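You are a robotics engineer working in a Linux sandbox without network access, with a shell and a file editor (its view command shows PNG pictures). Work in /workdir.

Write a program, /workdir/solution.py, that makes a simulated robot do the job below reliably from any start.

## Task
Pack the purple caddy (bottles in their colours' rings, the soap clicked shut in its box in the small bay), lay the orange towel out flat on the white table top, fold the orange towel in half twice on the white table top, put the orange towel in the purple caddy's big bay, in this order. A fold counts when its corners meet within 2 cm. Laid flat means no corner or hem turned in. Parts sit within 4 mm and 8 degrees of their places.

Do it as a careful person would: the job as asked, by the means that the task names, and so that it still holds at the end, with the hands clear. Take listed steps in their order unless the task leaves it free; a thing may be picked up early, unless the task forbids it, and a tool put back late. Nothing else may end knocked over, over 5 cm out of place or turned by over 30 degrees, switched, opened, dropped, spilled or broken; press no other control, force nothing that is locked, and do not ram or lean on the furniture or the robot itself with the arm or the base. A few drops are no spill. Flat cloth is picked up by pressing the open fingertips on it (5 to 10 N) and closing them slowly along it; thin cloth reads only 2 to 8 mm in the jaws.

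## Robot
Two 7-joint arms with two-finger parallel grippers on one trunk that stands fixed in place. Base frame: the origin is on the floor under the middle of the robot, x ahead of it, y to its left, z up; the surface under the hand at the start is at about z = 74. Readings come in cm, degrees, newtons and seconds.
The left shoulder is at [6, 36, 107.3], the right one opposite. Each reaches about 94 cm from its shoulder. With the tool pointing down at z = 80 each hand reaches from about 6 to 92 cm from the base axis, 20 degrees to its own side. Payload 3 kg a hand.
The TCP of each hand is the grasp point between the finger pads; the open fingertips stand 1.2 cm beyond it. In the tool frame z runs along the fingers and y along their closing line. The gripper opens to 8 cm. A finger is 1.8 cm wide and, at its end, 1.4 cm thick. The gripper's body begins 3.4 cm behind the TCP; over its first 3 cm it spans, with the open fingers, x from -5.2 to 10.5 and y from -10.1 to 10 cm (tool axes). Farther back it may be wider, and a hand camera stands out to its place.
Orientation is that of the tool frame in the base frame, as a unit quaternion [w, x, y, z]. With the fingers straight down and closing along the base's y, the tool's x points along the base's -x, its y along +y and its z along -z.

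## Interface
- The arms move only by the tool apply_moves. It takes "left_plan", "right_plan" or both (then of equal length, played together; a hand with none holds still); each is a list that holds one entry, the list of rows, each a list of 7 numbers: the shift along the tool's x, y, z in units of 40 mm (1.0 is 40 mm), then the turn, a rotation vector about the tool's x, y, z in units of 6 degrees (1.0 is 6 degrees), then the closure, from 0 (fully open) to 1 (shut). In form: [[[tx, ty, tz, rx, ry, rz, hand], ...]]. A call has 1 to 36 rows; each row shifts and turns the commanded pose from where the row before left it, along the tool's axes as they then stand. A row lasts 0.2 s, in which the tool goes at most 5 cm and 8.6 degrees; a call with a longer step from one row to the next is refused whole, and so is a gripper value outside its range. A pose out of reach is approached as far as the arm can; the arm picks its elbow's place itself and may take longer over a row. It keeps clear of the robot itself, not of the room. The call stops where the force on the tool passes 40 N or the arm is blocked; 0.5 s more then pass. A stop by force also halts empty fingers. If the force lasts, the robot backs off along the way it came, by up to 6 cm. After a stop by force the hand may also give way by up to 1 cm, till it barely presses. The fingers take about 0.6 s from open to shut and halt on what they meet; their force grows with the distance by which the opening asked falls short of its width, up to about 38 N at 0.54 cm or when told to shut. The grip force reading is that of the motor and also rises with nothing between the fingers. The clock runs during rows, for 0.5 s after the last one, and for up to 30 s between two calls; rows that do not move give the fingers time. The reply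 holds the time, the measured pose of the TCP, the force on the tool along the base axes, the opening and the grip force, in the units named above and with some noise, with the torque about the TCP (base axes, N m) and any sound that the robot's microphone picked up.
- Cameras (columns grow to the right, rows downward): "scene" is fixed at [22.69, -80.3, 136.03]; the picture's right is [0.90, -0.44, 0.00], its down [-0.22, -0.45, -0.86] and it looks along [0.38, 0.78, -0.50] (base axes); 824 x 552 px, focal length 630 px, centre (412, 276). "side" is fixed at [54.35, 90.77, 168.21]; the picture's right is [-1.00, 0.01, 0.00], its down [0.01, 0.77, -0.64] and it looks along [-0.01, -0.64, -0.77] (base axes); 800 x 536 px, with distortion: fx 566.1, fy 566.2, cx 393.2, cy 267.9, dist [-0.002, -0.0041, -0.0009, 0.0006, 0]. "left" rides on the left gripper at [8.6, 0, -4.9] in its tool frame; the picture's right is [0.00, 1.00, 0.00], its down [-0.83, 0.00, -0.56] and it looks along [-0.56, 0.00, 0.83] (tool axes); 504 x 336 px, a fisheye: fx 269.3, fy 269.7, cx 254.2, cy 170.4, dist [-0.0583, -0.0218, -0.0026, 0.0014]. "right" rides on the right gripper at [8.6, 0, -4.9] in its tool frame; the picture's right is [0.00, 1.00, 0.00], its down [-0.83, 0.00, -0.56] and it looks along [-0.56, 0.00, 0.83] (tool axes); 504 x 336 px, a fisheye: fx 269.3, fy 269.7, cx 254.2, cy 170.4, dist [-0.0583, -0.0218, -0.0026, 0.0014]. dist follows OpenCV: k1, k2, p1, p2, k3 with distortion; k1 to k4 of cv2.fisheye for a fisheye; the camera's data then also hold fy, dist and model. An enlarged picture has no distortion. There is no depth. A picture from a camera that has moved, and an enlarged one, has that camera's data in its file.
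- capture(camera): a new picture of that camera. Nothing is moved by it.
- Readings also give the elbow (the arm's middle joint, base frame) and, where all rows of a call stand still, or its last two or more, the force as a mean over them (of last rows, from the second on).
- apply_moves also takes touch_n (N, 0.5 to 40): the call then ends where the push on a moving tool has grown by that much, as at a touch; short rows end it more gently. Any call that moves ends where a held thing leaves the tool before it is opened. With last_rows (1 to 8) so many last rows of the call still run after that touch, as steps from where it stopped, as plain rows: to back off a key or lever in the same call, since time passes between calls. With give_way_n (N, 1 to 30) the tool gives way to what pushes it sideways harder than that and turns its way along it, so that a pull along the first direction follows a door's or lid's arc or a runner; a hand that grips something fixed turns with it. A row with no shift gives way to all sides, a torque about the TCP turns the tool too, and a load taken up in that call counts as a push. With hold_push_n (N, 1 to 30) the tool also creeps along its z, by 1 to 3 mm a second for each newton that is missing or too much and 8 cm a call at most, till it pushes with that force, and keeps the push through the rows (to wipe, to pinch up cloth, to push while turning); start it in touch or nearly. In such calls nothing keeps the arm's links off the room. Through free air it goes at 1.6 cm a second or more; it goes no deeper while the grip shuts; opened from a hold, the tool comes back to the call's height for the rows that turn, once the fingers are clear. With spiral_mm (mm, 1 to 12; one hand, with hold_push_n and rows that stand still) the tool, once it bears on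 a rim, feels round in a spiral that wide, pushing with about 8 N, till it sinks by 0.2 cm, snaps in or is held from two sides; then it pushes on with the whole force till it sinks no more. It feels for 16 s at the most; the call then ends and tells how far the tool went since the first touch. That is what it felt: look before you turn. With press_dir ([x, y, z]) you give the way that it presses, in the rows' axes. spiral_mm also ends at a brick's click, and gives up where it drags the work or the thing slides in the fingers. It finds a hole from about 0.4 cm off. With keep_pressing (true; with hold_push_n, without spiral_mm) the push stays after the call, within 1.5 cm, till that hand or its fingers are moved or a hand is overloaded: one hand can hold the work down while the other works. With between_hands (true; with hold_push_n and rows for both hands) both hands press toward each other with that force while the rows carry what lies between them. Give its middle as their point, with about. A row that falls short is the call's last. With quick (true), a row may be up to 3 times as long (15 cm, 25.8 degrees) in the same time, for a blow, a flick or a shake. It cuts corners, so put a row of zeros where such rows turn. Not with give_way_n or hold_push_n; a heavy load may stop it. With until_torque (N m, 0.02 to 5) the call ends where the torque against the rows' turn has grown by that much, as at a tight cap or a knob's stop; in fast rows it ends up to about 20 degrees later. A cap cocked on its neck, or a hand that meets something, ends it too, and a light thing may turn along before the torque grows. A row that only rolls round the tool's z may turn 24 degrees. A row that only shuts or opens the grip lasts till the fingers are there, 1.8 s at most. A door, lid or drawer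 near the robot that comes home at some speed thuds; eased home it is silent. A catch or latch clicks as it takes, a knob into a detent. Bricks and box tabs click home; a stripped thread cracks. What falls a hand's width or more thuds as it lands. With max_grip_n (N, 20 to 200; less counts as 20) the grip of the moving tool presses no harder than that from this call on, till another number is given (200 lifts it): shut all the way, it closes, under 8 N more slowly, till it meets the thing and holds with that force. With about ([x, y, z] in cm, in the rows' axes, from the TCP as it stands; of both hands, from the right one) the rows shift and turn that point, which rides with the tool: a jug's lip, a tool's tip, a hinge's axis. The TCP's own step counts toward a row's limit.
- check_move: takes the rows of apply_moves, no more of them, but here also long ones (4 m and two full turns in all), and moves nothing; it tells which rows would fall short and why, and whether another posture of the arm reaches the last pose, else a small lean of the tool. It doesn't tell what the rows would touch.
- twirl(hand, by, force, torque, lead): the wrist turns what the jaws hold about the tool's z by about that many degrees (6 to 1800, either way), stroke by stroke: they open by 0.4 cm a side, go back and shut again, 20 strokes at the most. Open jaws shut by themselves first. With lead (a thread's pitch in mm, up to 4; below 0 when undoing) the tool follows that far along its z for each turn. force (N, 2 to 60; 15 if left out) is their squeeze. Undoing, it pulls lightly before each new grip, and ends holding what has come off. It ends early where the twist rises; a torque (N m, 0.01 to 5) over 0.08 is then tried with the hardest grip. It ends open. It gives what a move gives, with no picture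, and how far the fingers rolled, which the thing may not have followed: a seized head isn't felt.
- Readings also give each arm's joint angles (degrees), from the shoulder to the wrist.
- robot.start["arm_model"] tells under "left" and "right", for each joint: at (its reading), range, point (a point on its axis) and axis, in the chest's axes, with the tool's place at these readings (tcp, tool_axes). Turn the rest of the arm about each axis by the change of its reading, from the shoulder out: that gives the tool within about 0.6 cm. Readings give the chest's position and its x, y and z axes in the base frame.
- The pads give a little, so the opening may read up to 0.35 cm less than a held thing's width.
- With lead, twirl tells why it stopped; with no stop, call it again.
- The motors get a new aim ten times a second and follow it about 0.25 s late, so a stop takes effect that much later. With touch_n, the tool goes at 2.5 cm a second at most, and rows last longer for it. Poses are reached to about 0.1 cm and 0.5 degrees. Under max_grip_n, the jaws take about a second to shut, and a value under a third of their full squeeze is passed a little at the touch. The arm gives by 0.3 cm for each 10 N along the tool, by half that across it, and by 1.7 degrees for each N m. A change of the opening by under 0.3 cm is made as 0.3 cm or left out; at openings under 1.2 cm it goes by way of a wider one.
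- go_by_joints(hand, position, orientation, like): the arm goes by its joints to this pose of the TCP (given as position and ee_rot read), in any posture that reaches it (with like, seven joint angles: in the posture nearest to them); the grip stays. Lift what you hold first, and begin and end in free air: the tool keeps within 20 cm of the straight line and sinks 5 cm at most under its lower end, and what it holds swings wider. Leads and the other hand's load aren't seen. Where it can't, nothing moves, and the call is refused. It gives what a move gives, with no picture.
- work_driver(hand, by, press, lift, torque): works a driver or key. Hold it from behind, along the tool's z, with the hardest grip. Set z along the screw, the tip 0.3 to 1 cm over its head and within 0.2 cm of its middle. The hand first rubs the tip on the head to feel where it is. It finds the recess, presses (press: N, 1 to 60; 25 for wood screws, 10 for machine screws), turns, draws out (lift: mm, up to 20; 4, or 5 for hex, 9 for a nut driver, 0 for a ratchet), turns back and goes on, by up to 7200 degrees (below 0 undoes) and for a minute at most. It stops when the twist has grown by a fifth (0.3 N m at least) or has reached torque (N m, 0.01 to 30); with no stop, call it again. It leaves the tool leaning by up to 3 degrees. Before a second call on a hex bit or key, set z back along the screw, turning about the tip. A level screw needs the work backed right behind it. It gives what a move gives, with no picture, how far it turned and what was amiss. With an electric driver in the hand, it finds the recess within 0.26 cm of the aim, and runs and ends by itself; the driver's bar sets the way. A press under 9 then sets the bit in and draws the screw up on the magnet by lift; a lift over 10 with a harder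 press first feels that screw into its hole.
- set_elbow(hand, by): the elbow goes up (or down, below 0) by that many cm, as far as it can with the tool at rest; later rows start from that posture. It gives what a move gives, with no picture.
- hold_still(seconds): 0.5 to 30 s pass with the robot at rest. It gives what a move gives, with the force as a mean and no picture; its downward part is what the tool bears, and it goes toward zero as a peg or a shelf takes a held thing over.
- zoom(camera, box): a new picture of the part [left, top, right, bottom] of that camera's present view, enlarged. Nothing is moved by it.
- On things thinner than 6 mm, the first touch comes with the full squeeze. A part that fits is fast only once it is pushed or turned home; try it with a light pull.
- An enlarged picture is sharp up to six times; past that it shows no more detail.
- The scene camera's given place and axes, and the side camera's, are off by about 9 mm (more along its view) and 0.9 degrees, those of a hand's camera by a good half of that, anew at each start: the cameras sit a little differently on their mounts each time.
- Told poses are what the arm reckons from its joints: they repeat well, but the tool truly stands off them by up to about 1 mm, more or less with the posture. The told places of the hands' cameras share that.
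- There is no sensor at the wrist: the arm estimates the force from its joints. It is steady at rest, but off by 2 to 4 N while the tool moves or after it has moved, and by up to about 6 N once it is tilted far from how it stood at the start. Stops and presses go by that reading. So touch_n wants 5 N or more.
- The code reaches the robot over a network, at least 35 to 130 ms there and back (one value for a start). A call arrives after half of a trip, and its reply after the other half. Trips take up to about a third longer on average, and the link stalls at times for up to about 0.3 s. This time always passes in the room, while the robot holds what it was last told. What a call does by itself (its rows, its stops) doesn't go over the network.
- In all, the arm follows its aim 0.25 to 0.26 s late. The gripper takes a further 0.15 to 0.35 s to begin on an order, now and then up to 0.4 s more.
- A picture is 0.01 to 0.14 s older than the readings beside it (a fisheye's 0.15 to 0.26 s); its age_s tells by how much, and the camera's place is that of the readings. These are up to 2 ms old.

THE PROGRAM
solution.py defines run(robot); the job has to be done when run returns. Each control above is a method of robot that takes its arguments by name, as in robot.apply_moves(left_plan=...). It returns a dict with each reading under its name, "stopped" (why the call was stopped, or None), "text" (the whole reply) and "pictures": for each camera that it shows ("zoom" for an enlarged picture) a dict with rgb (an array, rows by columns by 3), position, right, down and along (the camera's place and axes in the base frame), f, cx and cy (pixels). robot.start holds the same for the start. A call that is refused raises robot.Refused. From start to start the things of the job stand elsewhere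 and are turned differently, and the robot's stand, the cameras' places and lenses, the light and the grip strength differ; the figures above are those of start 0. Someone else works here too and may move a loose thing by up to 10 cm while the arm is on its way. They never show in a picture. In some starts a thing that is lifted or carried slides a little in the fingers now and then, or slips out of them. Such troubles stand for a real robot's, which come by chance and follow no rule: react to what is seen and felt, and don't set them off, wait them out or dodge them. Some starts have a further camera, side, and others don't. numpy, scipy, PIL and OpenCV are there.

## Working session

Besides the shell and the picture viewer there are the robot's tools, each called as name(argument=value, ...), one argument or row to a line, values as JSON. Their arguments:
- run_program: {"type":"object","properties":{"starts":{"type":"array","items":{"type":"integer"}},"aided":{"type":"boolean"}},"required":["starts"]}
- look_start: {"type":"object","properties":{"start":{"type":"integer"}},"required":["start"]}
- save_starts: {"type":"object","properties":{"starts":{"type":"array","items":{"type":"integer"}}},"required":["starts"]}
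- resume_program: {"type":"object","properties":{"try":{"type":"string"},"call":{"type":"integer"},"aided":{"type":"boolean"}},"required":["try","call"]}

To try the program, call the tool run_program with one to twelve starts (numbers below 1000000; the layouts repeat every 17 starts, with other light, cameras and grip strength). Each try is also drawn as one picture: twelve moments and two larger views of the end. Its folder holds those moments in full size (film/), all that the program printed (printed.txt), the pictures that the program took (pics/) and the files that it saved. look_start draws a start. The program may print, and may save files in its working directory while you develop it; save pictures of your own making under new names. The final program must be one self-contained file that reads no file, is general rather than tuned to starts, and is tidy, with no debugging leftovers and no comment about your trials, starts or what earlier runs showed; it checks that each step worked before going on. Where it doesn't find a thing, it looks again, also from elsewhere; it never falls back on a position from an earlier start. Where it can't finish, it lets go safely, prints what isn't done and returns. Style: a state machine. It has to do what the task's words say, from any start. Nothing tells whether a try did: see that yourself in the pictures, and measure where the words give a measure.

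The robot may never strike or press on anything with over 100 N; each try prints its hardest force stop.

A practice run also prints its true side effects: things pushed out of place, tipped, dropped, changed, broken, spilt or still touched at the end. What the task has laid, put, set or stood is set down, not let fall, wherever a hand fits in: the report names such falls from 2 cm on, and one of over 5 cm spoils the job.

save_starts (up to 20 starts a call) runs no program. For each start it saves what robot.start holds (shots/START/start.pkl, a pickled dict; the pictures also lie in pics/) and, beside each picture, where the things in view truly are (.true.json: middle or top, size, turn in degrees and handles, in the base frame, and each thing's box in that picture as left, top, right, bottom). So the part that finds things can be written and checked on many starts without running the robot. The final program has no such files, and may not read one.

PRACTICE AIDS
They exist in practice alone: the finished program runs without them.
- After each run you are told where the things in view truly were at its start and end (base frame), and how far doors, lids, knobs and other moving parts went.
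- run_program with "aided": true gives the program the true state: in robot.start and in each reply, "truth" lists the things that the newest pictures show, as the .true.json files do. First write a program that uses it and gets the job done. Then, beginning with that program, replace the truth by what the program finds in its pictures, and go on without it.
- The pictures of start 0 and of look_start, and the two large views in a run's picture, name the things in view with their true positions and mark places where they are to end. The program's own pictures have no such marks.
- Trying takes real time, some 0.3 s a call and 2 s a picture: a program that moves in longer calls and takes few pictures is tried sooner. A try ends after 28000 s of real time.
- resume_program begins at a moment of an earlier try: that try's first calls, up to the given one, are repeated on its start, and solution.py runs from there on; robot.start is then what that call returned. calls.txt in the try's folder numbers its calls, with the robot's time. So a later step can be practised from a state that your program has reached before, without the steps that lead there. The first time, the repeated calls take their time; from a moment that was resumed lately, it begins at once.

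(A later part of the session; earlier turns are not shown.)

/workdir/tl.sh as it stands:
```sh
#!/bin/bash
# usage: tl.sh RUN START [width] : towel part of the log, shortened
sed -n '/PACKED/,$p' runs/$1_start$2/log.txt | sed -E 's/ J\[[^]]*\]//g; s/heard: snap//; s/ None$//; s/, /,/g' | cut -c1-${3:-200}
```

run_program(
  starts=[51,52,53,54,55,56,57,58,59,60,61,62],
  aided=true,
)

```text
start 51: the program ran to its end; ended at 998 s after 477 calls; force stops 0; side effects: none; picture: runs/060_start51/film.png
truly, at the start (base frame, cm): soap box middle [48.9, 44.8, 75.8], turned 101.0 degrees; soap bar middle [59.1, 49.7, 75.7], turned 12.0 degrees; shampoo bottle middle [39.5, 53.9, 79.5], turned -143.0 degrees; rinse bottle middle [40.3, 32.2, 79.5], turned 154.0 degrees; soap box lid middle [60.2, 36.6, 75.3], turned 179.0 degrees; orange towel middle [62.9, 10.8, 76.5], its own corners [[58.4, 23.5, 75.6], [63.6, 11.7, 74.3], [70.8, -1.9, 74.3], [59.1, 18.1, 79.2]], 24% lying open; white table top top [68.5, 12.5, 74.0], turned -90.0 degrees; purple caddy's big bay top [61.4, -20.0, 74.5], turned -90.0 degrees; bath caddy middle [58.0, -20.0, 76.9], turned -90.0 degrees
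truly, at the end (base frame, cm): soap box middle [41.8, -13.9, 76.3], turned 90.0 degrees; soap bar middle [41.8, -14.0, 77.4], turned -90.0 degrees; shampoo bottle middle [41.6, -21.9, 80.0], turned 29.0 degrees; rinse bottle middle [41.7, -28.0, 80.0], turned 102.0 degrees; soap box lid middle [41.8, -13.9, 78.9], turned 90.0 degrees; orange towel middle [62.3, -16.8, 76.5], its own corners [[51.9, -11.0, 76.8], [52.8, -13.4, 74.8], [53.0, -12.2, 78.3], [52.2, -11.6, 77.4]], 21% lying open; white table top top [68.5, 12.5, 74.0], turned -90.0 degrees; purple caddy's big bay top [61.4, -20.0, 74.5], turned -90.0 degrees; bath caddy middle [58.0, -20.0, 76.9], turned -90.0 degrees; floor fan vanes middle [68.8, 81.8, 99.0], turned to 0.0 degrees (shut 0.0, open 180.0)
truly, parts that move: floor fan vanes turns from 0 (shut) to 180 (open) degrees: 0 at the start, 0 to 0 on the way, 0 at the end
SMOOTH: the towel is not where it was
The job is done.

start 52: the program ran to its end; ended at 1214 s after 594 calls; force stops 0; side effects: none; picture: runs/060_start52/film.png
truly, at the start (base frame, cm): soap box middle [63.3, 25.2, 75.8], turned 122.0 degrees; soap bar middle [78.8, 27.1, 75.7], turned 25.0 degrees; shampoo bottle middle [42.2, 25.0, 79.5], turned 119.0 degrees; rinse bottle middle [53.7, 26.7, 79.5], turned -72.0 degrees; soap box lid middle [44.3, 13.5, 75.3], turned 47.0 degrees; orange towel middle [59.1, -8.5, 76.2], its own corners [[54.5, 3.9, 74.4], [60.7, -8.2, 74.3], [68.2, -21.4, 74.4], [54.5, -0.7, 77.3]], 26% lying open; white table top top [68.5, -7.5, 74.0], turned -90.0 degrees; purple caddy's big bay top [61.4, -40.0, 74.5], turned -90.0 degrees; bath caddy middle [58.0, -40.0, 76.9], turned -90.0 degrees
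truly, at the end (base frame, cm): soap box middle [41.5, -34.0, 76.3], turned 90.0 degrees; soap bar middle [41.5, -34.0, 77.4], turned -90.0 degrees; shampoo bottle middle [41.6, -41.9, 80.0], turned 51.0 degrees; rinse bottle middle [41.5, -48.1, 80.0], turned -89.0 degrees; soap box lid middle [41.5, -34.0, 78.9], turned 90.0 degrees; orange towel middle [57.2, 7.3, 74.4], its own corners [[68.3, 30.9, 74.3], [41.0, 28.5, 74.3], [46.0, -10.4, 74.3], [71.5, -14.2, 74.3]], 94% lying open; white table top top [68.5, -7.5, 74.0], turned -90.0 degrees; purple caddy's big bay top [61.4, -40.0, 74.5], turned -90.0 degrees; floor fan vanes middle [68.8, 61.9, 99.0], turned to 0.0 degrees (shut 0.0, open 180.0)
truly, parts that move: floor fan vanes turns from 0 (shut) to 180 (open) degrees: 0 at the start, 0 to 0 on the way, 0 at the end
PACK_SOAP: the left hand did not get to [64.8 22.7 82.6]: stopped in row 11 (left hand): the held thing left the tool; the commanded pose is now the measured one
SPREAD: the left hand did not get to [ 38.8  22.3 110. ]: stopped in row 3 (right hand): the held thing left the tool; the commanded pose is now the measured one
SPREAD: the left hand has no hold of the towel
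SMOOTH: the towel is not where it was
SMOOTH: the towel is not where it was
Not done: laying the towel flat, folding it twice, putting it in the big bay.

start 53: the program ran to its end; ended at 938 s after 464 calls; force stops 0; side effects: none; picture: runs/060_start53/film.png
truly, at the start (base frame, cm): soap box middle [51.4, 34.9, 75.8], turned -12.0 degrees; soap bar middle [73.1, 25.6, 75.7], turned -133.0 degrees; shampoo bottle middle [43.6, 25.5, 79.5], turned 110.0 degrees; rinse bottle middle [31.4, 27.0, 79.5], turned 14.0 degrees; soap box lid middle [62.8, 23.7, 75.3], turned -96.0 degrees; orange towel middle [56.9, 0.7, 76.5], its own corners [[52.0, 12.7, 74.8], [57.7, 1.5, 74.3], [64.4, -11.9, 74.3], [52.9, 8.1, 78.4]], 23% lying open; white table top top [63.5, -2.5, 74.0], turned -90.0 degrees; purple caddy's big bay top [56.4, -35.0, 74.5], turned -90.0 degrees; bath caddy middle [53.0, -35.0, 76.9], turned -90.0 degrees; floor fan vanes middle [63.8, 66.9, 99.0], turned to 0.0 degrees (shut 0.0, open 180.0)
truly, at the end (base frame, cm): soap box middle [36.5, -29.0, 76.3], turned 90.0 degrees; soap bar middle [36.3, -28.8, 77.4], turned 91.0 degrees; shampoo bottle middle [36.4, -36.9, 80.0], turned 95.0 degrees; rinse bottle middle [36.6, -43.2, 80.0], turned -4.0 degrees; soap box lid middle [36.5, -29.0, 78.9], turned 90.0 degrees; orange towel middle [56.7, -33.1, 76.2], its own corners [[46.7, -27.7, 76.1], [48.5, -26.9, 76.3], [46.7, -26.3, 75.0], [46.1, -28.2, 75.3]], 23% lying open; white table top top [63.5, -2.5, 74.0], turned -90.0 degrees; purple caddy's big bay top [56.4, -35.0, 74.5], turned -90.0 degrees; floor fan vanes middle [63.8, 66.9, 99.0], turned to 0.0 degrees (shut 0.0, open 180.0); bath caddy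 middle [53.0, -35.0, 76.9], turned -90.0 degrees
truly, parts that move: floor fan vanes turns from 0 (shut) to 180 (open) degrees: 0 at the start, 0 to 0 on the way, 0 at the end
PACK_BOTTLE: the right hand did not get to [ 35.5 -38.5  89.4]: stopped in row 23 (right hand): the held thing left the tool; the commanded pose is now the measured one
PACK_BOTTLE: the right hand did not get to [ 41.3 -37.   89.4]: stopped in row 4 (right hand): the held thing left the tool; the commanded pose is now the measured one
The job is done.

start 54: the program ran to its end; ended at 821 s after 385 calls; force stops 0; side effects: bc towel is still touched; picture: runs/060_start54/film.png
truly, at the start (base frame, cm): soap box middle [73.4, 23.1, 75.8], turned -35.0 degrees; soap bar middle [58.6, 8.7, 75.7], turned -72.0 degrees; shampoo bottle middle [54.7, 26.7, 79.5], turned -96.0 degrees; rinse bottle middle [56.0, 16.6, 79.5], turned 175.0 degrees; soap box lid middle [85.7, 10.7, 75.3], turned 31.0 degrees; orange towel middle [78.3, -13.1, 76.5], its own corners [[72.3, -1.7, 76.2], [79.3, -12.3, 74.3], [87.0, -24.9, 74.3], [73.7, -5.2, 78.3]], 23% lying open; white table top top [83.5, -12.5, 74.0], turned -90.0 degrees; purple caddy's big bay top [76.4, -45.0, 74.5], turned -90.0 degrees; bath caddy middle [73.0, -45.0, 76.9], turned -90.0 degrees
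truly, at the end (base frame, cm): soap box middle [56.4, -38.9, 76.3], turned 90.0 degrees; soap bar middle [56.4, -39.0, 77.4], turned 90.0 degrees; shampoo bottle middle [56.5, -47.0, 80.0], turned -152.0 degrees; rinse bottle middle [56.5, -53.2, 80.0], turned 121.0 degrees; soap box lid middle [56.4, -38.9, 78.9], turned -90.0 degrees; orange towel middle [74.5, -24.9, 78.5], its own corners [[70.4, -22.9, 74.3], [76.3, -20.1, 76.6], [75.1, -29.9, 74.3], [64.5, -11.9, 74.6]], 24% lying open; white table top top [83.5, -12.5, 74.0], turned -90.0 degrees; purple caddy's big bay top [76.4, -45.0, 74.5], turned -90.0 degrees; bath caddy middle [73.0, -45.0, 76.9], turned -90.0 degrees
truly, parts that move: floor fan vanes turns from 0 (shut) to 180 (open) degrees: 0 at the start, 0 to 0 on the way, 0 at the end
PUT_LID_ON: the left hand did not get to [57.4  1.4 80. ]: stopped in row 5 (left hand): the held thing left the tool; the commanded pose is now the measured one
SPREAD: the towel is not where it was
SPREAD: the towel is not where it was
SPREAD: the towel is not where it was
SPREAD: the towel is not where it was
SPREAD: the towel is not where it was
SPREAD: the towel is not where it was
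SPREAD: the towel is not where it was
SPREAD: the towel is not where it was
GIVE_UP: the right hand did not get to [ 77.4 -16.7  86. ]: None
Not done: laying the towel flat, folding it twice, putting it in the big bay.

start 55: the program ran to its end; ended at 783 s after 387 calls; force stops 0; side effects: none; picture: runs/060_start55/film.png
truly, at the start (base frame, cm): soap box middle [52.9, 30.4, 75.8], turned -3.0 degrees; soap bar middle [49.7, 18.1, 75.7], turned 48.0 degrees; shampoo bottle middle [42.7, 28.8, 79.5], turned -7.0 degrees; rinse bottle middle [40.2, 13.9, 79.5], turned -143.0 degrees; soap box lid middle [69.7, 23.1, 75.3], turned 7.0 degrees; orange towel middle [60.4, -3.1, 76.7], its own corners [[58.3, 9.2, 74.8], [62.1, -1.6, 74.3], [66.6, -15.5, 74.4], [55.4, -2.3, 74.3]], 22% lying open; white table top top [68.5, -7.5, 74.0], turned -90.0 degrees; purple caddy's big bay top [61.4, -40.0, 74.5], turned -90.0 degrees; bath caddy middle [58.0, -40.0, 76.9], turned -90.0 degrees; floor fan vanes middle [68.8, 61.8, 99.0], turned to 0.0 degrees (shut 0.0, open 180.0)
truly, at the end (base frame, cm): soap box middle [41.4, -34.0, 76.3], turned -90.0 degrees; soap bar middle [41.2, -33.8, 77.4], turned 90.0 degrees; shampoo bottle middle [41.6, -41.8, 80.0], turned -64.0 degrees; rinse bottle middle [41.7, -48.2, 80.0], turned 153.0 degrees; soap box lid middle [41.4, -34.0, 78.9], turned -90.0 degrees; orange towel middle [61.7, -38.2, 76.4], its own corners [[50.8, -33.8, 75.8], [53.0, -33.2, 76.6], [51.9, -32.4, 74.8], [50.5, -33.5, 75.1]], 21% lying open; white table top top [68.5, -7.5, 74.0], turned -90.0 degrees; purple caddy's big bay top [61.4, -40.0, 74.5], turned -90.0 degrees; bath caddy middle [58.0, -40.0, 76.9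], turned -90.0 degrees; floor fan vanes middle [68.8, 61.8, 99.0], turned to 0.0 degrees (shut 0.0, open 180.0)
truly, parts that move: floor fan vanes turns from 0 (shut) to 180 (open) degrees: 0 at the start, 0 to 0 on the way, 0 at the end
SMOOTH: the towel is not where it was
The job is done.

start 56: the program ran to its end; ended at 867 s after 438 calls; force stops 0; side effects: none; picture: runs/060_start56/film.png
truly, at the start (base frame, cm): soap box middle [69.3, 21.7, 75.8], turned 90.0 degrees; soap bar middle [61.0, 14.1, 75.7], turned -91.0 degrees; shampoo bottle middle [41.7, 6.3, 79.5], turned -10.0 degrees; rinse bottle middle [38.8, 29.7, 79.5], turned -16.0 degrees; soap box lid middle [51.7, 22.7, 75.3], turned 36.0 degrees; orange towel middle [60.8, -7.5, 76.6], its own corners [[51.1, 0.3, 75.5], [61.6, -6.1, 74.3], [72.2, -17.5, 74.3], [54.9, -2.5, 78.8]], 21% lying open; white table top top [68.5, -7.5, 74.0], turned -90.0 degrees; purple caddy's big bay top [61.4, -40.0, 74.5], turned -90.0 degrees; bath caddy middle [58.0, -40.0, 76.9], turned -90.0 degrees
truly, at the end (base frame, cm): soap box middle [41.4, -34.0, 76.3], turned 90.0 degrees; soap bar middle [41.5, -33.8, 77.4], turned -90.0 degrees; shampoo bottle middle [41.5, -41.9, 80.0], turned -53.0 degrees; rinse bottle middle [41.4, -48.1, 80.0], turned -140.0 degrees; soap box lid middle [41.4, -34.0, 78.9], turned 90.0 degrees; orange towel middle [61.4, -36.6, 76.5], its own corners [[53.1, -30.3, 76.5], [53.0, -29.7, 75.0], [54.9, -29.6, 75.4], [56.4, -29.2, 74.8]], 21% lying open; white table top top [68.5, -7.5, 74.0], turned -90.0 degrees; purple caddy's big bay top [61.3, -40.0, 74.5], turned -90.0 degrees; floor fan vanes middle [68.8, 61.8, 99.0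], turned to 0.0 degrees (shut 0.0, open 180.0); bath caddy middle [57.9, -40.0, 76.9], turned -90.0 degrees
truly, parts that move: floor fan vanes turns from 0 (shut) to 180 (open) degrees: 0 at the start, 0 to 0 on the way, 0 at the end
PACK_SOAP: the left hand did not get to [69.4 18.9 82.6]: stopped in row 5 (left hand): the held thing left the tool; the commanded pose is now the measured one
The job is done.

start 57: the program ran to its end; ended at 985 s after 507 calls; force stops 0; side effects: none; picture: runs/060_start57/film.png
truly, at the start (base frame, cm): soap box middle [67.6, 23.7, 75.8], turned -76.0 degrees; soap bar middle [82.2, 33.5, 75.7], turned -1.0 degrees; shampoo bottle middle [75.3, 25.9, 79.5], turned 147.0 degrees; rinse bottle middle [52.7, 39.6, 79.5], turned -130.0 degrees; soap box lid middle [58.0, 23.7, 75.3], turned -180.0 degrees; orange towel middle [62.5, 0.9, 76.4], its own corners [[56.3, 12.2, 75.8], [63.2, 1.4, 74.3], [71.8, -10.8, 74.4], [57.4, 8.7, 78.6]], 24% lying open; white table top top [78.5, 2.5, 74.0], turned -90.0 degrees; purple caddy's big bay top [71.4, -30.0, 74.5], turned -90.0 degrees; bath caddy middle [68.0, -30.0, 76.9], turned -90.0 degrees; floor fan vanes middle [78.8, 71.9, 99.0], turned to 0.0 degrees (shut 0.0, open 180.0)
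truly, at the end (base frame, cm): soap box middle [51.7, -23.6, 76.3], turned -90.0 degrees; soap bar middle [51.7, -23.5, 77.4], turned -90.0 degrees; shampoo bottle middle [51.7, -31.6, 80.0], turned 141.0 degrees; rinse bottle middle [51.5, -38.0, 80.0], turned 60.0 degrees; soap box lid middle [51.8, -23.6, 79.0], turned 90.0 degrees; orange towel middle [62.5, 0.9, 76.4], its own corners [[56.3, 12.2, 75.8], [63.2, 1.4, 74.3], [71.8, -10.8, 74.4], [57.4, 8.7, 78.6]], 24% lying open; white table top top [78.5, 2.5, 74.0], turned -90.0 degrees; purple caddy's big bay top [71.5, -29.9, 74.5], turned -90.0 degrees; bath caddy middle [68.1, -29.9, 76.9], turned -90.0 degrees
truly, parts that move: floor fan vanes turns from 0 (shut) to 180 (open) degrees: 0 at the start, 0 to 0 on the way, 0 at the end
PACK_BOTTLE: the left hand did not get to [ 52.2 -10.6  86.2]: stopped in row 4 (left hand): the held thing left the tool; the commanded pose is now the measured one
PACK_BOTTLE: the left hand did not get to [52.2 13.4 86.3]: stopped in row 7 (left hand): the held thing left the tool; the commanded pose is now the measured one
CHECK_CADDY: the red bottle is not in its ring
CHECK_CADDY: the red bottle is not in its ring
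CHECK_CADDY: the red bottle is not in its ring
CHECK_CADDY: the red bottle is not in its ring
CHECK_CADDY: the red bottle is not in its ring
CHECK_CADDY: the red bottle is not in its ring
CHECK_CADDY: the red bottle is not in its ring
Not done: packing the caddy, laying the towel flat, folding it twice, putting it in the big bay.

start 58: the program ran to its end; ended at 1128 s after 517 calls; force stops 0; side effects: none; picture: runs/060_start58/film.png
truly, at the start (base frame, cm): soap box middle [57.4, 41.7, 75.8], turned 176.0 degrees; soap bar middle [45.6, 30.6, 75.7], turned 112.0 degrees; shampoo bottle middle [78.8, 31.9, 79.5], turned 22.0 degrees; rinse bottle middle [48.1, 41.6, 79.5], turned -152.0 degrees; soap box lid middle [66.5, 29.2, 75.3], turned -180.0 degrees; orange towel middle [64.9, 7.5, 76.5], its own corners [[63.0, 19.5, 75.7], [66.1, 8.2, 74.4], [68.5, -7.4, 74.4], [56.9, 11.0, 74.9]], 23% lying open; white table top top [73.5, 7.5, 74.0], turned -90.0 degrees; purple caddy's big bay top [66.4, -25.0, 74.5], turned -90.0 degrees; bath caddy middle [63.0, -25.0, 76.9], turned -90.0 degrees
truly, at the end (base frame, cm): soap box middle [46.7, -18.4, 76.3], turned 90.0 degrees; soap bar middle [46.7, -18.3, 77.4], turned 90.0 degrees; shampoo bottle middle [46.6, -26.8, 80.0], turned -41.0 degrees; rinse bottle middle [46.5, -32.9, 80.0], turned 150.0 degrees; soap box lid middle [46.7, -18.4, 78.9], turned 90.0 degrees; orange towel middle [67.1, -22.8, 76.6], its own corners [[59.5, -14.9, 76.0], [59.8, -16.0, 74.8], [59.0, -16.1, 77.8], [58.7, -15.6, 76.6]], 21% lying open; white table top top [73.5, 7.5, 74.0], turned -90.0 degrees; purple caddy's big bay top [66.4, -24.9, 74.5], turned -90.0 degrees; bath caddy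 middle [63.0, -24.9, 76.9], turned -90.0 degrees
truly, parts that move: floor fan vanes turns from 0 (shut) to 180 (open) degrees: 0 at the start, 0 to 0 on the way, 0 at the end
SPREAD: the right hand did not get to [51.9 25.1 93. ]: None
SPREAD: the right hand did not get to [51.5 25.4 93. ]: None
SPREAD: the right hand did not get to [51.1 26.3 93. ]: None
The job is done.

start 59: the program ran to its end; ended at 1503 s after 675 calls; force stops 1, the hardest at 40 N; side effects: none; picture: runs/060_start59/film.png
truly, at the start (base frame, cm): soap box middle [47.4, 31.8, 75.8], turned -178.0 degrees; soap bar middle [65.4, 31.4, 75.7], turned 62.0 degrees; shampoo bottle middle [41.7, 23.7, 79.5], turned -35.0 degrees; rinse bottle middle [74.3, 21.0, 79.5], turned -52.0 degrees; soap box lid middle [59.6, 20.2, 75.3], turned 133.0 degrees; orange towel middle [57.5, -3.5, 76.6], its own corners [[57.6, 10.0, 74.8], [58.8, -2.9, 74.3], [61.7, -17.4, 74.5], [50.7, -0.8, 74.3]], 23% lying open; white table top top [73.5, -2.5, 74.0], turned -90.0 degrees; purple caddy's big bay top [66.4, -35.0, 74.5], turned -90.0 degrees; bath caddy middle [63.0, -35.0, 76.9], turned -90.0 degrees; floor fan vanes middle [73.8, 66.9, 99.0], turned to 0.0 degrees (shut 0.0, open 180.0)
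truly, at the end (base frame, cm): soap box middle [46.6, -28.7, 76.3], turned 91.0 degrees; soap bar middle [46.5, -28.7, 77.4], turned 91.0 degrees; shampoo bottle middle [46.4, -36.8, 80.0], turned -95.0 degrees; rinse bottle middle [46.4, -43.1, 80.0], turned -128.0 degrees; soap box lid middle [46.6, -28.7, 79.0], turned 91.0 degrees; orange towel middle [56.1, 11.4, 74.3], its own corners [[42.7, -11.6, 74.3], [70.5, -11.1, 74.3], [68.2, 34.7, 74.4], [42.4, 34.0, 75.2]], 100% lying open; white table top top [73.5, -2.5, 74.0], turned -90.0 degrees; purple caddy's big bay top [66.4, -35.0, 74.5], turned -90.0 degrees
truly, parts that move: floor fan vanes turns from 0 (shut) to 180 (open) degrees: 0 at the start, 0 to 0 on the way, 0 at the end
SPREAD: the left hand did not get to [ 40.3  27.3 110. ]: stopped in row 14 (right hand): the force on the tool passed its limit at 40 N (the readings are from after the stop); the commanded pose is now the measured one
Not done: folding it twice, putting it in the big bay.

start 60: the program ran to its end; ended at 726 s after 364 calls; force stops 0; side effects: none; picture: runs/060_start60/film.png
truly, at the start (base frame, cm): soap box middle [54.0, 41.8, 75.8], turned 8.0 degrees; soap bar middle [71.9, 38.0, 75.7], turned -63.0 degrees; shampoo bottle middle [62.9, 40.0, 79.5], turned -51.0 degrees; rinse bottle middle [42.8, 39.5, 79.5], turned 130.0 degrees; soap box lid middle [52.5, 32.4, 75.3], turned -173.0 degrees; orange towel middle [63.8, 10.4, 76.4], its own corners [[56.8, 21.2, 75.2], [64.8, 10.9, 74.3], [73.7, -1.3, 74.3], [59.1, 17.3, 78.7]], 24% lying open; white table top top [68.5, 7.5, 74.0], turned -90.0 degrees; purple caddy's big bay top [61.4, -25.0, 74.5], turned -90.0 degrees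; bath caddy middle [58.0, -25.0, 76.9], turned -90.0 degrees
truly, at the end (base frame, cm): soap box middle [41.8, -18.8, 76.3], turned -90.0 degrees; soap bar middle [41.8, -18.8, 77.4], turned -90.0 degrees; shampoo bottle middle [41.8, -26.8, 80.0], turned -110.0 degrees; rinse bottle middle [41.6, -33.0, 80.0], turned 71.0 degrees; soap box lid middle [41.8, -18.8, 78.9], turned 90.0 degrees; orange towel middle [62.4, -21.6, 76.6], its own corners [[55.2, -14.1, 77.1], [57.0, -14.4, 75.4], [54.0, -16.9, 78.3], [52.3, -17.0, 77.1]], 21% lying open; white table top top [68.5, 7.5, 74.0], turned -90.0 degrees; purple caddy's big bay top [61.4, -25.0, 74.5], turned -90.0 degrees; bath caddy middle [58.0, -24.9, 76.9], turned -90.0 degrees; floor fan vanes middle [68.8, 76.9, 99.0], turned to 0.0 degrees (shut 0.0, open 180.0)
truly, parts that move: floor fan vanes turns from 0 (shut) to 180 (open) degrees: 0 at the start, 0 to 0 on the way, 0 at the end
The job is done.

start 61: the program ran to its end; ended at 750 s after 373 calls; force stops 0; side effects: none; picture: runs/060_start61/film.png
truly, at the start (base frame, cm): soap box middle [36.3, 16.4, 75.8], turned 89.0 degrees; soap bar middle [48.9, 10.4, 75.7], turned -120.0 degrees; shampoo bottle middle [27.6, 19.6, 79.5], turned 165.0 degrees; rinse bottle middle [61.0, 9.2, 79.5], turned -73.0 degrees; soap box lid middle [33.1, 4.7, 75.3], turned -167.0 degrees; orange towel middle [50.8, -20.5, 76.6], its own corners [[43.9, -11.3, 74.8], [51.8, -19.5, 74.3], [60.9, -31.7, 74.3], [45.8, -13.0, 78.8]], 22% lying open; white table top top [58.5, -17.5, 74.0], turned -90.0 degrees; purple caddy's big bay top [51.4, -50.0, 74.5], turned -90.0 degrees; bath caddy middle [48.0, -50.0, 76.9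], turned -90.0 degrees; floor fan vanes middle [58.8, 51.9, 99.0], turned to 0.0 degrees (shut 0.0, open 180.0)
truly, at the end (base frame, cm): soap box middle [31.5, -43.9, 76.3], turned -90.0 degrees; soap bar middle [31.8, -44.2, 77.4], turned 90.0 degrees; shampoo bottle middle [31.5, -52.0, 80.0], turned 155.0 degrees; rinse bottle middle [31.4, -58.0, 80.0], turned -157.0 degrees; soap box lid middle [31.5, -43.9, 78.9], turned 90.0 degrees; orange towel middle [51.4, -47.8, 76.4], its own corners [[40.0, -43.7, 75.5], [41.4, -42.5, 76.6], [41.3, -41.4, 74.9], [40.7, -43.0, 75.3]], 24% lying open; white table top top [58.5, -17.5, 74.0], turned -90.0 degrees; purple caddy's big bay top [51.4, -49.9, 74.5], turned -90.0 degrees; floor fan vanes middle [58.8, 51.9, 99.0], turned to 0.0 degrees (shut 0.0, open 180.0); bath caddy middle [48.0, -49.9, 76.9], turned -90.0 degrees
truly, parts that move: floor fan vanes turns from 0 (shut) to 180 (open) degrees: 0 at the start, 0 to 0 on the way, 0 at the end
PUT_LID_ON: the lid does not go down on the box
The job is done.

start 62: the program ran to its end; ended at 865 s after 412 calls; force stops 0; side effects: none; picture: runs/060_start62/film.png
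truly, at the start (base frame, cm): soap box middle [37.4, 25.1, 75.8], turned 1.0 degrees; soap bar middle [49.8, 21.3, 75.7], turned -28.0 degrees; shampoo bottle middle [45.6, 28.5, 79.5], turned -105.0 degrees; rinse bottle middle [39.9, 19.0, 79.5], turned -89.0 degrees; soap box lid middle [66.1, 21.1, 75.3], turned -50.0 degrees; orange towel middle [46.2, 0.0, 76.4], its own corners [[42.3, 12.4, 74.3], [47.2, 0.3, 74.3], [52.8, -13.3, 74.3], [42.7, 7.7, 77.7]], 24% lying open; white table top top [63.5, -2.5, 74.0], turned -90.0 degrees; purple caddy's big bay top [56.4, -35.0, 74.5], turned -90.0 degrees; bath caddy middle [53.0, -35.0, 76.9], turned -90.0 degrees; floor fan vanes middle [63.8, 66.8, 99.0], turned to 0.0 degrees (shut 0.0, open 180.0)
truly, at the end (base frame, cm): soap box middle [36.6, -28.7, 76.3], turned 90.0 degrees; soap bar middle [36.5, -28.7, 77.4], turned 89.0 degrees; shampoo bottle middle [36.6, -36.7, 80.0], turned 43.0 degrees; rinse bottle middle [36.5, -43.1, 80.0], turned -165.0 degrees; soap box lid middle [36.6, -28.7, 78.9], turned 90.0 degrees; orange towel middle [56.4, -33.8, 76.4], its own corners [[44.8, -30.3, 75.9], [46.3, -28.9, 76.6], [45.9, -28.4, 74.8], [45.7, -30.3, 75.3]], 23% lying open; white table top top [63.5, -2.5, 74.0], turned -90.0 degrees; purple caddy's big bay top [56.4, -35.0, 74.5], turned -90.0 degrees; floor fan vanes middle [63.8, 66.8, 99.0], turned to 0.0 degrees (shut 0.0, open 180.0); bath caddy middle [53.0, -35.0, 76.9], turned -90.0 degrees
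truly, parts that move: floor fan vanes turns from 0 (shut) to 180 (open) degrees: 0 at the start, 0 to 0 on the way, 0 at the end
PUT_LID_ON: the lid does not go down on the box
The job is done.
```

```bash
cd /workdir; for s in 51 53 55 56 58 60 61 62; do echo "== $s"; ./tl.sh 060 $s 900 | awk '/STATE FOLD/{f=1} f' | grep "cloth\|stowed\|SETBACK\|pinched" | sed -E 's/corners .*TRUE/TRUE/; s/whole True //; s/F\[[^]]*\]//g' | cut -c1-230; done
```

```text
== 51
[1491] pinched 858.7 l [66.23,45.92,75.65]  w1.29 r [66.04,6.7,76.03]  w0.54 
[1526]   cloth 38 share 0.49 sides [13.63,45.83,13.61,45.85] gaps [0.06,0.17,0.47,0.72] TRUE [0.51,76.4,[[42.1,3.8,75.7],[43.5,3.6,74.3],[43.6,49.2,74.3],[42.8,47.9,75.1]]]
[1527]   cloth 39 share 0.5 sides [13.61,45.61,13.42,46.29] gaps [0.47,0.16,0.3,0.24] TRUE [0.51,76.4,[[42.1,3.8,75.7],[43.5,3.6,74.3],[43.6,49.2,74.3],[42.8,47.9,75.1]]]
[1547] pinched 908.6 l [50.34,46.6,76.03]  w0.85 
[1594]   cloth 42 share 0.25 sides [13.8,23.2,13.8,23.3] gaps [0.92,0.42,0.71,0.58] TRUE [0.26,78.4,[[42.1,5.7,74.9],[43.4,5.6,74.3],[42.6,7.1,76.1],[42.7,6.1,75.7]]]
[1595]   cloth 43 share 0.24 sides [13.6,22.6,13.8,22.8] gaps [1.39,0.42,0.32,0.14] TRUE [0.26,78.4,[[42.1,5.7,74.9],[43.4,5.6,74.3],[42.6,7.1,76.1],[42.7,6.1,75.7]]]
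[1620] pinched 970.9 r [49.48,16.47,77.2]  w1.67 
[1666]   cloth 45 share 0.19 sides [20.61,12.35,20.98,12.65] gaps [1.03,2.0,0.07,0.41] TRUE [0.21,79.6,[[51.9,-11.0,76.8],[52.8,-13.4,74.8],[53.0,-12.2,78.3],[52.2,-11.6,77.4]]]
[1666]    stowed [[-9.44,-4.21],[11.36,9.08]] [20.8,13.29] 0.19
[1666]    TRUE stowed [[51.9,-11.0,76.8],[52.8,-13.4,74.8],[53.0,-12.2,78.3],[52.2,-11.6,77.4]] 0.21 79.6
== 53
[1122] pinched 799.5 l [66.66,30.93,75.63]  w1.31 r [66.17,-8.55,75.69]  w0.85 
[1186]   cloth 25 share 0.49 sides [13.41,45.6,13.61,45.6] gaps [0.59,0.58,0.31,0.58] TRUE [0.51,76.3,[[43.4,32.3,75.3],[44.0,33.8,74.9],[43.7,-11.8,74.5],[44.1,-12.8,75.7]]]
[1188]   cloth 26 share 0.49 sides [13.21,46.2,13.82,45.8] gaps [0.42,0.71,0.14,0.42] TRUE [0.51,76.3,[[43.4,32.3,75.3],[44.0,33.8,74.9],[43.7,-11.8,74.5],[44.1,-12.8,75.7]]]
[1230] pinched 852.4 l [50.67,30.48,76.44]  w0.86 
[1281]   cloth 29 share 0.24 sides [13.44,22.0,13.81,22.45] gaps [0.23,0.39,0.72,0.39] TRUE [0.26,78.2,[[43.9,-9.6,75.5],[44.0,-8.6,76.0],[43.4,-9.3,74.3],[43.7,-10.1,74.9]]]
[1283]   cloth 30 share 0.24 sides [13.61,22.6,13.64,22.85] gaps [1.41,0.44,0.81,0.31] TRUE [0.26,78.2,[[43.9,-9.6,75.5],[44.0,-8.6,76.0],[43.4,-9.3,74.3],[43.7,-10.1,74.9]]]
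[1309] pinched 912.0 r [50.09,1.44,76.89]  w1.83 
[1355]   cloth 32 share 0.2 sides [19.41,13.41,19.6,12.8] gaps [0.14,1.03,0.14,0.14] TRUE [0.23,78.8,[[46.7,-27.7,76.1],[48.5,-26.9,76.3],[46.7,-26.3,75.0],[46.1,-28.2,75.3]]]
[1355]    stowed [[-8.35,-4.99],[10.88,8.21]] [19.22,13.2] 0.2
[1355]    TRUE stowed [[46.7,-27.7,76.1],[48.5,-26.9,76.3],[46.7,-26.3,75.0],[46.1,-28.2,75.3]] 0.23 78.8
== 55
[1007] pinched 643.6 l [65.79,25.93,75.66]  w0.55 r [66.34,-13.35,75.51]  w1.06 
[1065]   cloth 28 share 0.49 sides [13.42,46.09,14.05,45.23] gaps [0.29,0.69,0.05,0.49] TRUE [0.51,76.2,[[41.7,27.1,75.8],[43.7,28.9,74.3],[43.8,-16.7,74.3],[43.6,-17.5,75.3]]]
[1067]   cloth 29 share 0.5 sides [13.47,46.08,14.07,45.49] gaps [0.34,0.49,0.1,0.12] TRUE [0.51,76.2,[[41.7,27.1,75.8],[43.7,28.9,74.3],[43.8,-16.7,74.3],[43.6,-17.5,75.3]]]
[1120] pinched 698.2 l [48.72,25.36,76.47]  w0.79 
[1168]   cloth 32 share 0.23 sides [13.45,20.09,13.71,21.43] gaps [0.35,0.48,0.69,0.39] TRUE [0.27,78.8,[[43.8,-14.8,75.5],[45.4,-13.4,76.3],[43.5,-14.4,74.3],[43.5,-15.1,74.8]]]
[1170]   cloth 33 share 0.25 sides [14.14,22.73,13.66,22.9] gaps [0.37,0.88,0.8,0.36] TRUE [0.27,78.8,[[43.8,-14.8,75.5],[45.4,-13.4,76.3],[43.5,-14.4,74.3],[43.5,-15.1,74.8]]]
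[1201] pinched 758.5 r [50.0,-3.48,77.26]  w1.67 
[1253]   cloth 35 share 0.19 sides [19.19,12.65,19.35,11.51] gaps [0.24,0.74,0.13,0.29] TRUE [0.21,79.9,[[50.8,-33.8,75.8],[53.0,-33.2,76.6],[51.9,-32.4,74.8],[50.5,-33.5,75.1]]]
[1253]    stowed [[-6.15,-4.7],[10.46,8.5]] [16.61,13.2] 0.19
[1253]    TRUE stowed [[50.8,-33.8,75.8],[53.0,-33.2,76.6],[51.9,-32.4,74.8],[50.5,-33.5,75.1]] 0.21 79.9
== 56
[1146] pinched 728.3 l [66.53,26.13,75.72]  w1.3 r [66.49,-13.42,75.75]  w1.14 
[1192]   cloth 25 share 0.49 sides [13.59,45.69,13.82,45.22] gaps [0.68,0.64,0.3,0.15] TRUE [0.51,75.9,[[43.7,29.2,74.3],[43.2,28.0,75.1],[44.1,-17.0,75.6],[43.9,-16.4,74.3]]]
[1194]   cloth 26 share 0.5 sides [13.61,46.0,13.81,45.7] gaps [0.69,0.43,0.11,0.21] TRUE [0.51,75.9,[[43.7,29.2,74.3],[43.2,28.0,75.1],[44.1,-17.0,75.6],[43.9,-16.4,74.3]]]
[1217] pinched 778.1 l [50.36,25.96,76.01]  w0.85 
[1267]   cloth 29 share 0.26 sides [13.69,23.63,13.96,23.65] gaps [0.37,0.1,1.0,0.39] TRUE [0.27,77.7,[[44.0,-14.8,76.0],[43.9,-15.9,75.3],[44.0,-14.6,74.8],[43.8,-14.1,74.3]]]
[1268]   cloth 30 share 0.25 sides [13.83,22.67,13.99,23.02] gaps [0.34,0.14,0.63,0.25] TRUE [0.27,77.7,[[44.0,-14.8,76.0],[43.9,-15.9,75.3],[44.0,-14.6,74.8],[43.8,-14.1,74.3]]]
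[1304] pinched 839.6 r [50.06,-3.43,77.05]  w1.7 
[1375]   cloth 32 share 0.2 sides [20.58,12.16,21.0,13.18] gaps [0.38,1.88,0.31,1.48] TRUE [0.21,79.8,[[53.1,-30.3,76.5],[53.0,-29.7,75.0],[54.9,-29.6,75.4],[56.4,-29.2,74.8]]]
[1375]    stowed [[-7.92,-3.29],[10.88,10.11]] [18.8,13.4] 0.2
[1375]    TRUE stowed [[53.1,-30.3,76.5],[53.0,-29.7,75.0],[54.9,-29.6,75.4],[56.4,-29.2,74.8]] 0.21 79.8
== 58
[1820] pinched 990.9 l [67.55,40.14,75.66]  w1.28 r [67.06,0.75,75.65]  w1.22 
[1856]   cloth 42 share 0.5 sides [13.41,45.84,13.61,46.37] gaps [0.17,0.43,0.45,0.72] TRUE [0.52,76.3,[[44.1,-2.3,75.5],[44.1,-1.9,74.3],[45.1,43.7,74.3],[44.4,42.3,75.4]]]
[1858]   cloth 43 share 0.5 sides [13.41,46.11,13.6,46.01] gaps [0.46,0.35,0.36,0.55] TRUE [0.52,76.3,[[44.1,-2.3,75.5],[44.1,-1.9,74.3],[45.1,43.7,74.3],[44.4,42.3,75.4]]]
[1878] pinched 1039.2 l [51.71,41.17,75.96]  w1.16 
[1927]   cloth 46 share 0.25 sides [13.41,22.63,14.02,23.43] gaps [1.02,0.22,0.58,0.28] TRUE [0.27,78.1,[[44.0,0.0,74.8],[44.0,0.4,74.3],[44.6,1.7,76.4],[44.2,0.7,75.4]]]
[1928]   cloth 47 share 0.25 sides [13.44,22.82,14.01,23.27] gaps [0.87,0.45,0.21,0.2] TRUE [0.27,78.1,[[44.0,0.0,74.8],[44.0,0.4,74.3],[44.6,1.7,76.4],[44.2,0.7,75.4]]]
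[1955] pinched 1100.6 r [50.89,10.99,77.14]  w2.06 
[1999]   cloth 49 share 0.2 sides [21.04,12.68,20.52,13.07] gaps [1.89,2.01,0.08,0.82] TRUE [0.21,80.0,[[59.5,-14.9,76.0],[59.8,-16.0,74.8],[59.0,-16.1,77.8],[58.7,-15.6,76.6]]]
[1999]    stowed [[-8.83,-5.07],[11.57,8.75]] [20.4,13.82] 0.2
[1999]    TRUE stowed [[59.5,-14.9,76.0],[59.8,-16.0,74.8],[59.0,-16.1,77.8],[58.7,-15.6,76.6]] 0.21 80.0
== 60
[ 830] pinched 589.1 l [66.16,41.02,75.58]  w1.5 r [66.38,1.04,75.57]  w1.36 
[ 869]   cloth 25 share 0.49 sides [13.61,45.8,13.8,46.02] gaps [0.16,0.29,0.29,0.61] TRUE [0.52,76.1,[[43.3,-1.7,75.7],[43.7,-1.2,74.9],[43.5,44.3,74.8],[43.2,43.1,75.8]]]
[ 871]   cloth 26 share 0.5 sides [13.45,46.02,13.81,45.99] gaps [0.15,0.33,0.27,0.35] TRUE [0.52,76.1,[[43.3,-1.7,75.7],[43.7,-1.2,74.9],[43.5,44.3,74.8],[43.2,43.1,75.8]]]
[ 894] pinched 637.5 l [50.21,41.86,76.1]  w1.12 
[ 938]   cloth 29 share 0.25 sides [13.45,22.87,13.94,23.23] gaps [0.57,0.42,0.65,0.4] TRUE [0.26,78.1,[[43.2,0.9,74.9],[43.5,1.2,74.4],[44.0,2.7,76.0],[43.9,1.3,75.5]]]
[ 940]   cloth 30 share 0.25 sides [13.61,22.96,14.0,22.81] gaps [0.56,0.55,0.57,0.27] TRUE [0.26,78.1,[[43.2,0.9,74.9],[43.5,1.2,74.4],[44.0,2.7,76.0],[43.9,1.3,75.5]]]
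[ 987] pinched 698.4 r [49.76,12.19,76.93]  w2.2 
[1052]   cloth 32 share 0.2 sides [21.25,12.4,20.61,14.52] gaps [2.92,1.84,0.32,2.06] TRUE [0.21,79.8,[[55.2,-14.1,77.1],[57.0,-14.4,75.4],[54.0,-16.9,78.3],[52.3,-17.0,77.1]]]
[1052]    stowed [[-9.15,-4.37],[10.85,9.62]] [20.01,13.99] 0.2
[1052]    TRUE stowed [[55.2,-14.1,77.1],[57.0,-14.4,75.4],[54.0,-16.9,78.3],[52.3,-17.0,77.1]] 0.21 79.8
== 61
[ 872] pinched 610.4 l [66.54,16.26,75.64]  w1.17 r [66.27,-23.43,75.64]  w1.25 
[ 915]   cloth 21 share 0.49 sides [13.41,46.6,13.81,45.6] gaps [0.32,0.91,0.42,0.42] TRUE [0.51,76.1,[[43.2,17.8,75.3],[43.9,19.0,74.3],[43.7,-26.7,74.4],[43.7,-27.1,75.3]]]
[ 916]   cloth 22 share 0.49 sides [13.41,45.8,13.61,45.6] gaps [0.32,0.42,0.14,0.32] TRUE [0.51,76.1,[[43.2,17.8,75.3],[43.9,19.0,74.3],[43.7,-26.7,74.4],[43.7,-27.1,75.3]]]
[ 938] pinched 656.6 l [50.29,15.93,75.87]  w0.78 
[1010]   cloth 25 share 0.25 sides [13.58,23.21,13.88,23.32] gaps [0.17,0.07,0.85,0.37] TRUE [0.27,78.2,[[43.9,-24.9,75.4],[44.2,-23.6,76.7],[43.8,-23.9,74.3],[43.8,-24.3,74.9]]]
[1012]   cloth 26 share 0.24 sides [13.65,21.93,13.81,22.3] gaps [0.13,0.11,0.74,0.43] TRUE [0.27,78.2,[[43.9,-24.9,75.4],[44.2,-23.6,76.7],[43.8,-23.9,74.3],[43.8,-24.3,74.9]]]
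[1043] pinched 718.2 r [50.32,-12.67,77.18]  w1.72 
[1109]   cloth 28 share 0.21 sides [21.27,12.6,21.29,13.33] gaps [0.52,1.56,0.64,0.9] TRUE [0.24,79.1,[[40.0,-43.7,75.5],[41.4,-42.5,76.6],[41.3,-41.4,74.9],[40.7,-43.0,75.3]]]
[1109]    stowed [[-8.33,-4.9],[10.93,8.91]] [19.27,13.81] 0.21
[1109]    TRUE stowed [[40.0,-43.7,75.5],[41.4,-42.5,76.6],[41.3,-41.4,74.9],[40.7,-43.0,75.3]] 0.24 79.1
== 62
[1141] pinched 725.4 l [66.51,31.14,75.72]  w0.48 r [66.29,-8.19,75.57]  w1.11 
[1191]   cloth 25 share 0.49 sides [13.2,46.39,13.46,46.4] gaps [0.18,1.23,0.18,0.18] TRUE [0.51,76.2,[[44.2,32.8,75.5],[44.6,34.0,74.3],[43.6,-11.7,74.3],[43.8,-12.1,75.5]]]
[1194]   cloth 26 share 0.49 sides [13.2,45.81,13.74,45.62] gaps [0.28,0.45,0.03,0.04] TRUE [0.51,76.2,[[44.2,32.8,75.5],[44.6,34.0,74.3],[43.6,-11.7,74.3],[43.8,-12.1,75.5]]]
[1223] pinched 776.7 l [51.39,30.45,75.93]  w0.78 
[1272]   cloth 29 share 0.25 sides [13.67,23.39,13.68,23.22] gaps [0.02,0.05,0.74,0.32] TRUE [0.26,78.4,[[43.2,-10.4,75.4],[43.6,-9.0,76.6],[43.6,-9.3,74.3],[43.7,-9.8,74.9]]]
[1274]   cloth 30 share 0.24 sides [13.79,21.98,13.79,22.18] gaps [0.29,0.26,0.82,0.28] TRUE [0.26,78.4,[[43.2,-10.4,75.4],[43.6,-9.0,76.6],[43.6,-9.3,74.3],[43.7,-9.8,74.9]]]
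[1301] pinched 837.7 r [50.1,1.88,76.85]  w1.62 
[1350]   cloth 32 share 0.2 sides [20.49,13.21,20.74,12.64] gaps [0.26,1.78,0.42,0.16] TRUE [0.23,79.7,[[44.8,-30.3,75.9],[46.3,-28.9,76.6],[45.9,-28.4,74.8],[45.7,-30.3,75.3]]]
[1350]    stowed [[-7.45,-5.77],[10.76,8.05]] [18.21,13.82] 0.2
[1350]    TRUE stowed [[44.8,-30.3,75.9],[46.3,-28.9,76.6],[45.9,-28.4,74.8],[45.7,-30.3,75.3]] 0.23 79.7
```

```bash
cd /workdir; python3 - <<'E'
import glob,cv2,numpy as np
rows=[]
for s in (51,53,55,56,58,60,61,62):
    fs=sorted(glob.glob(f'runs/060_start{s}/pics/*right.png'))
    a=cv2.imread(fs[-1]); b=cv2.imread(fs[-2])
    a=cv2.resize(a[60:260,130:380],None,fx=1.5,fy=1.5); b=cv2.resize(b,(450,300))
    cv2.putText(a,str(s),(3,20),0,0.7,(0,0,255),2)
    rows.append(np.hstack([b,a]))
cv2.imwrite('/tmp/m.png',np.vstack([np.hstack(rows[k:k+2]) for k in range(0,8,2)]))
E
```

```text
(no output)
```

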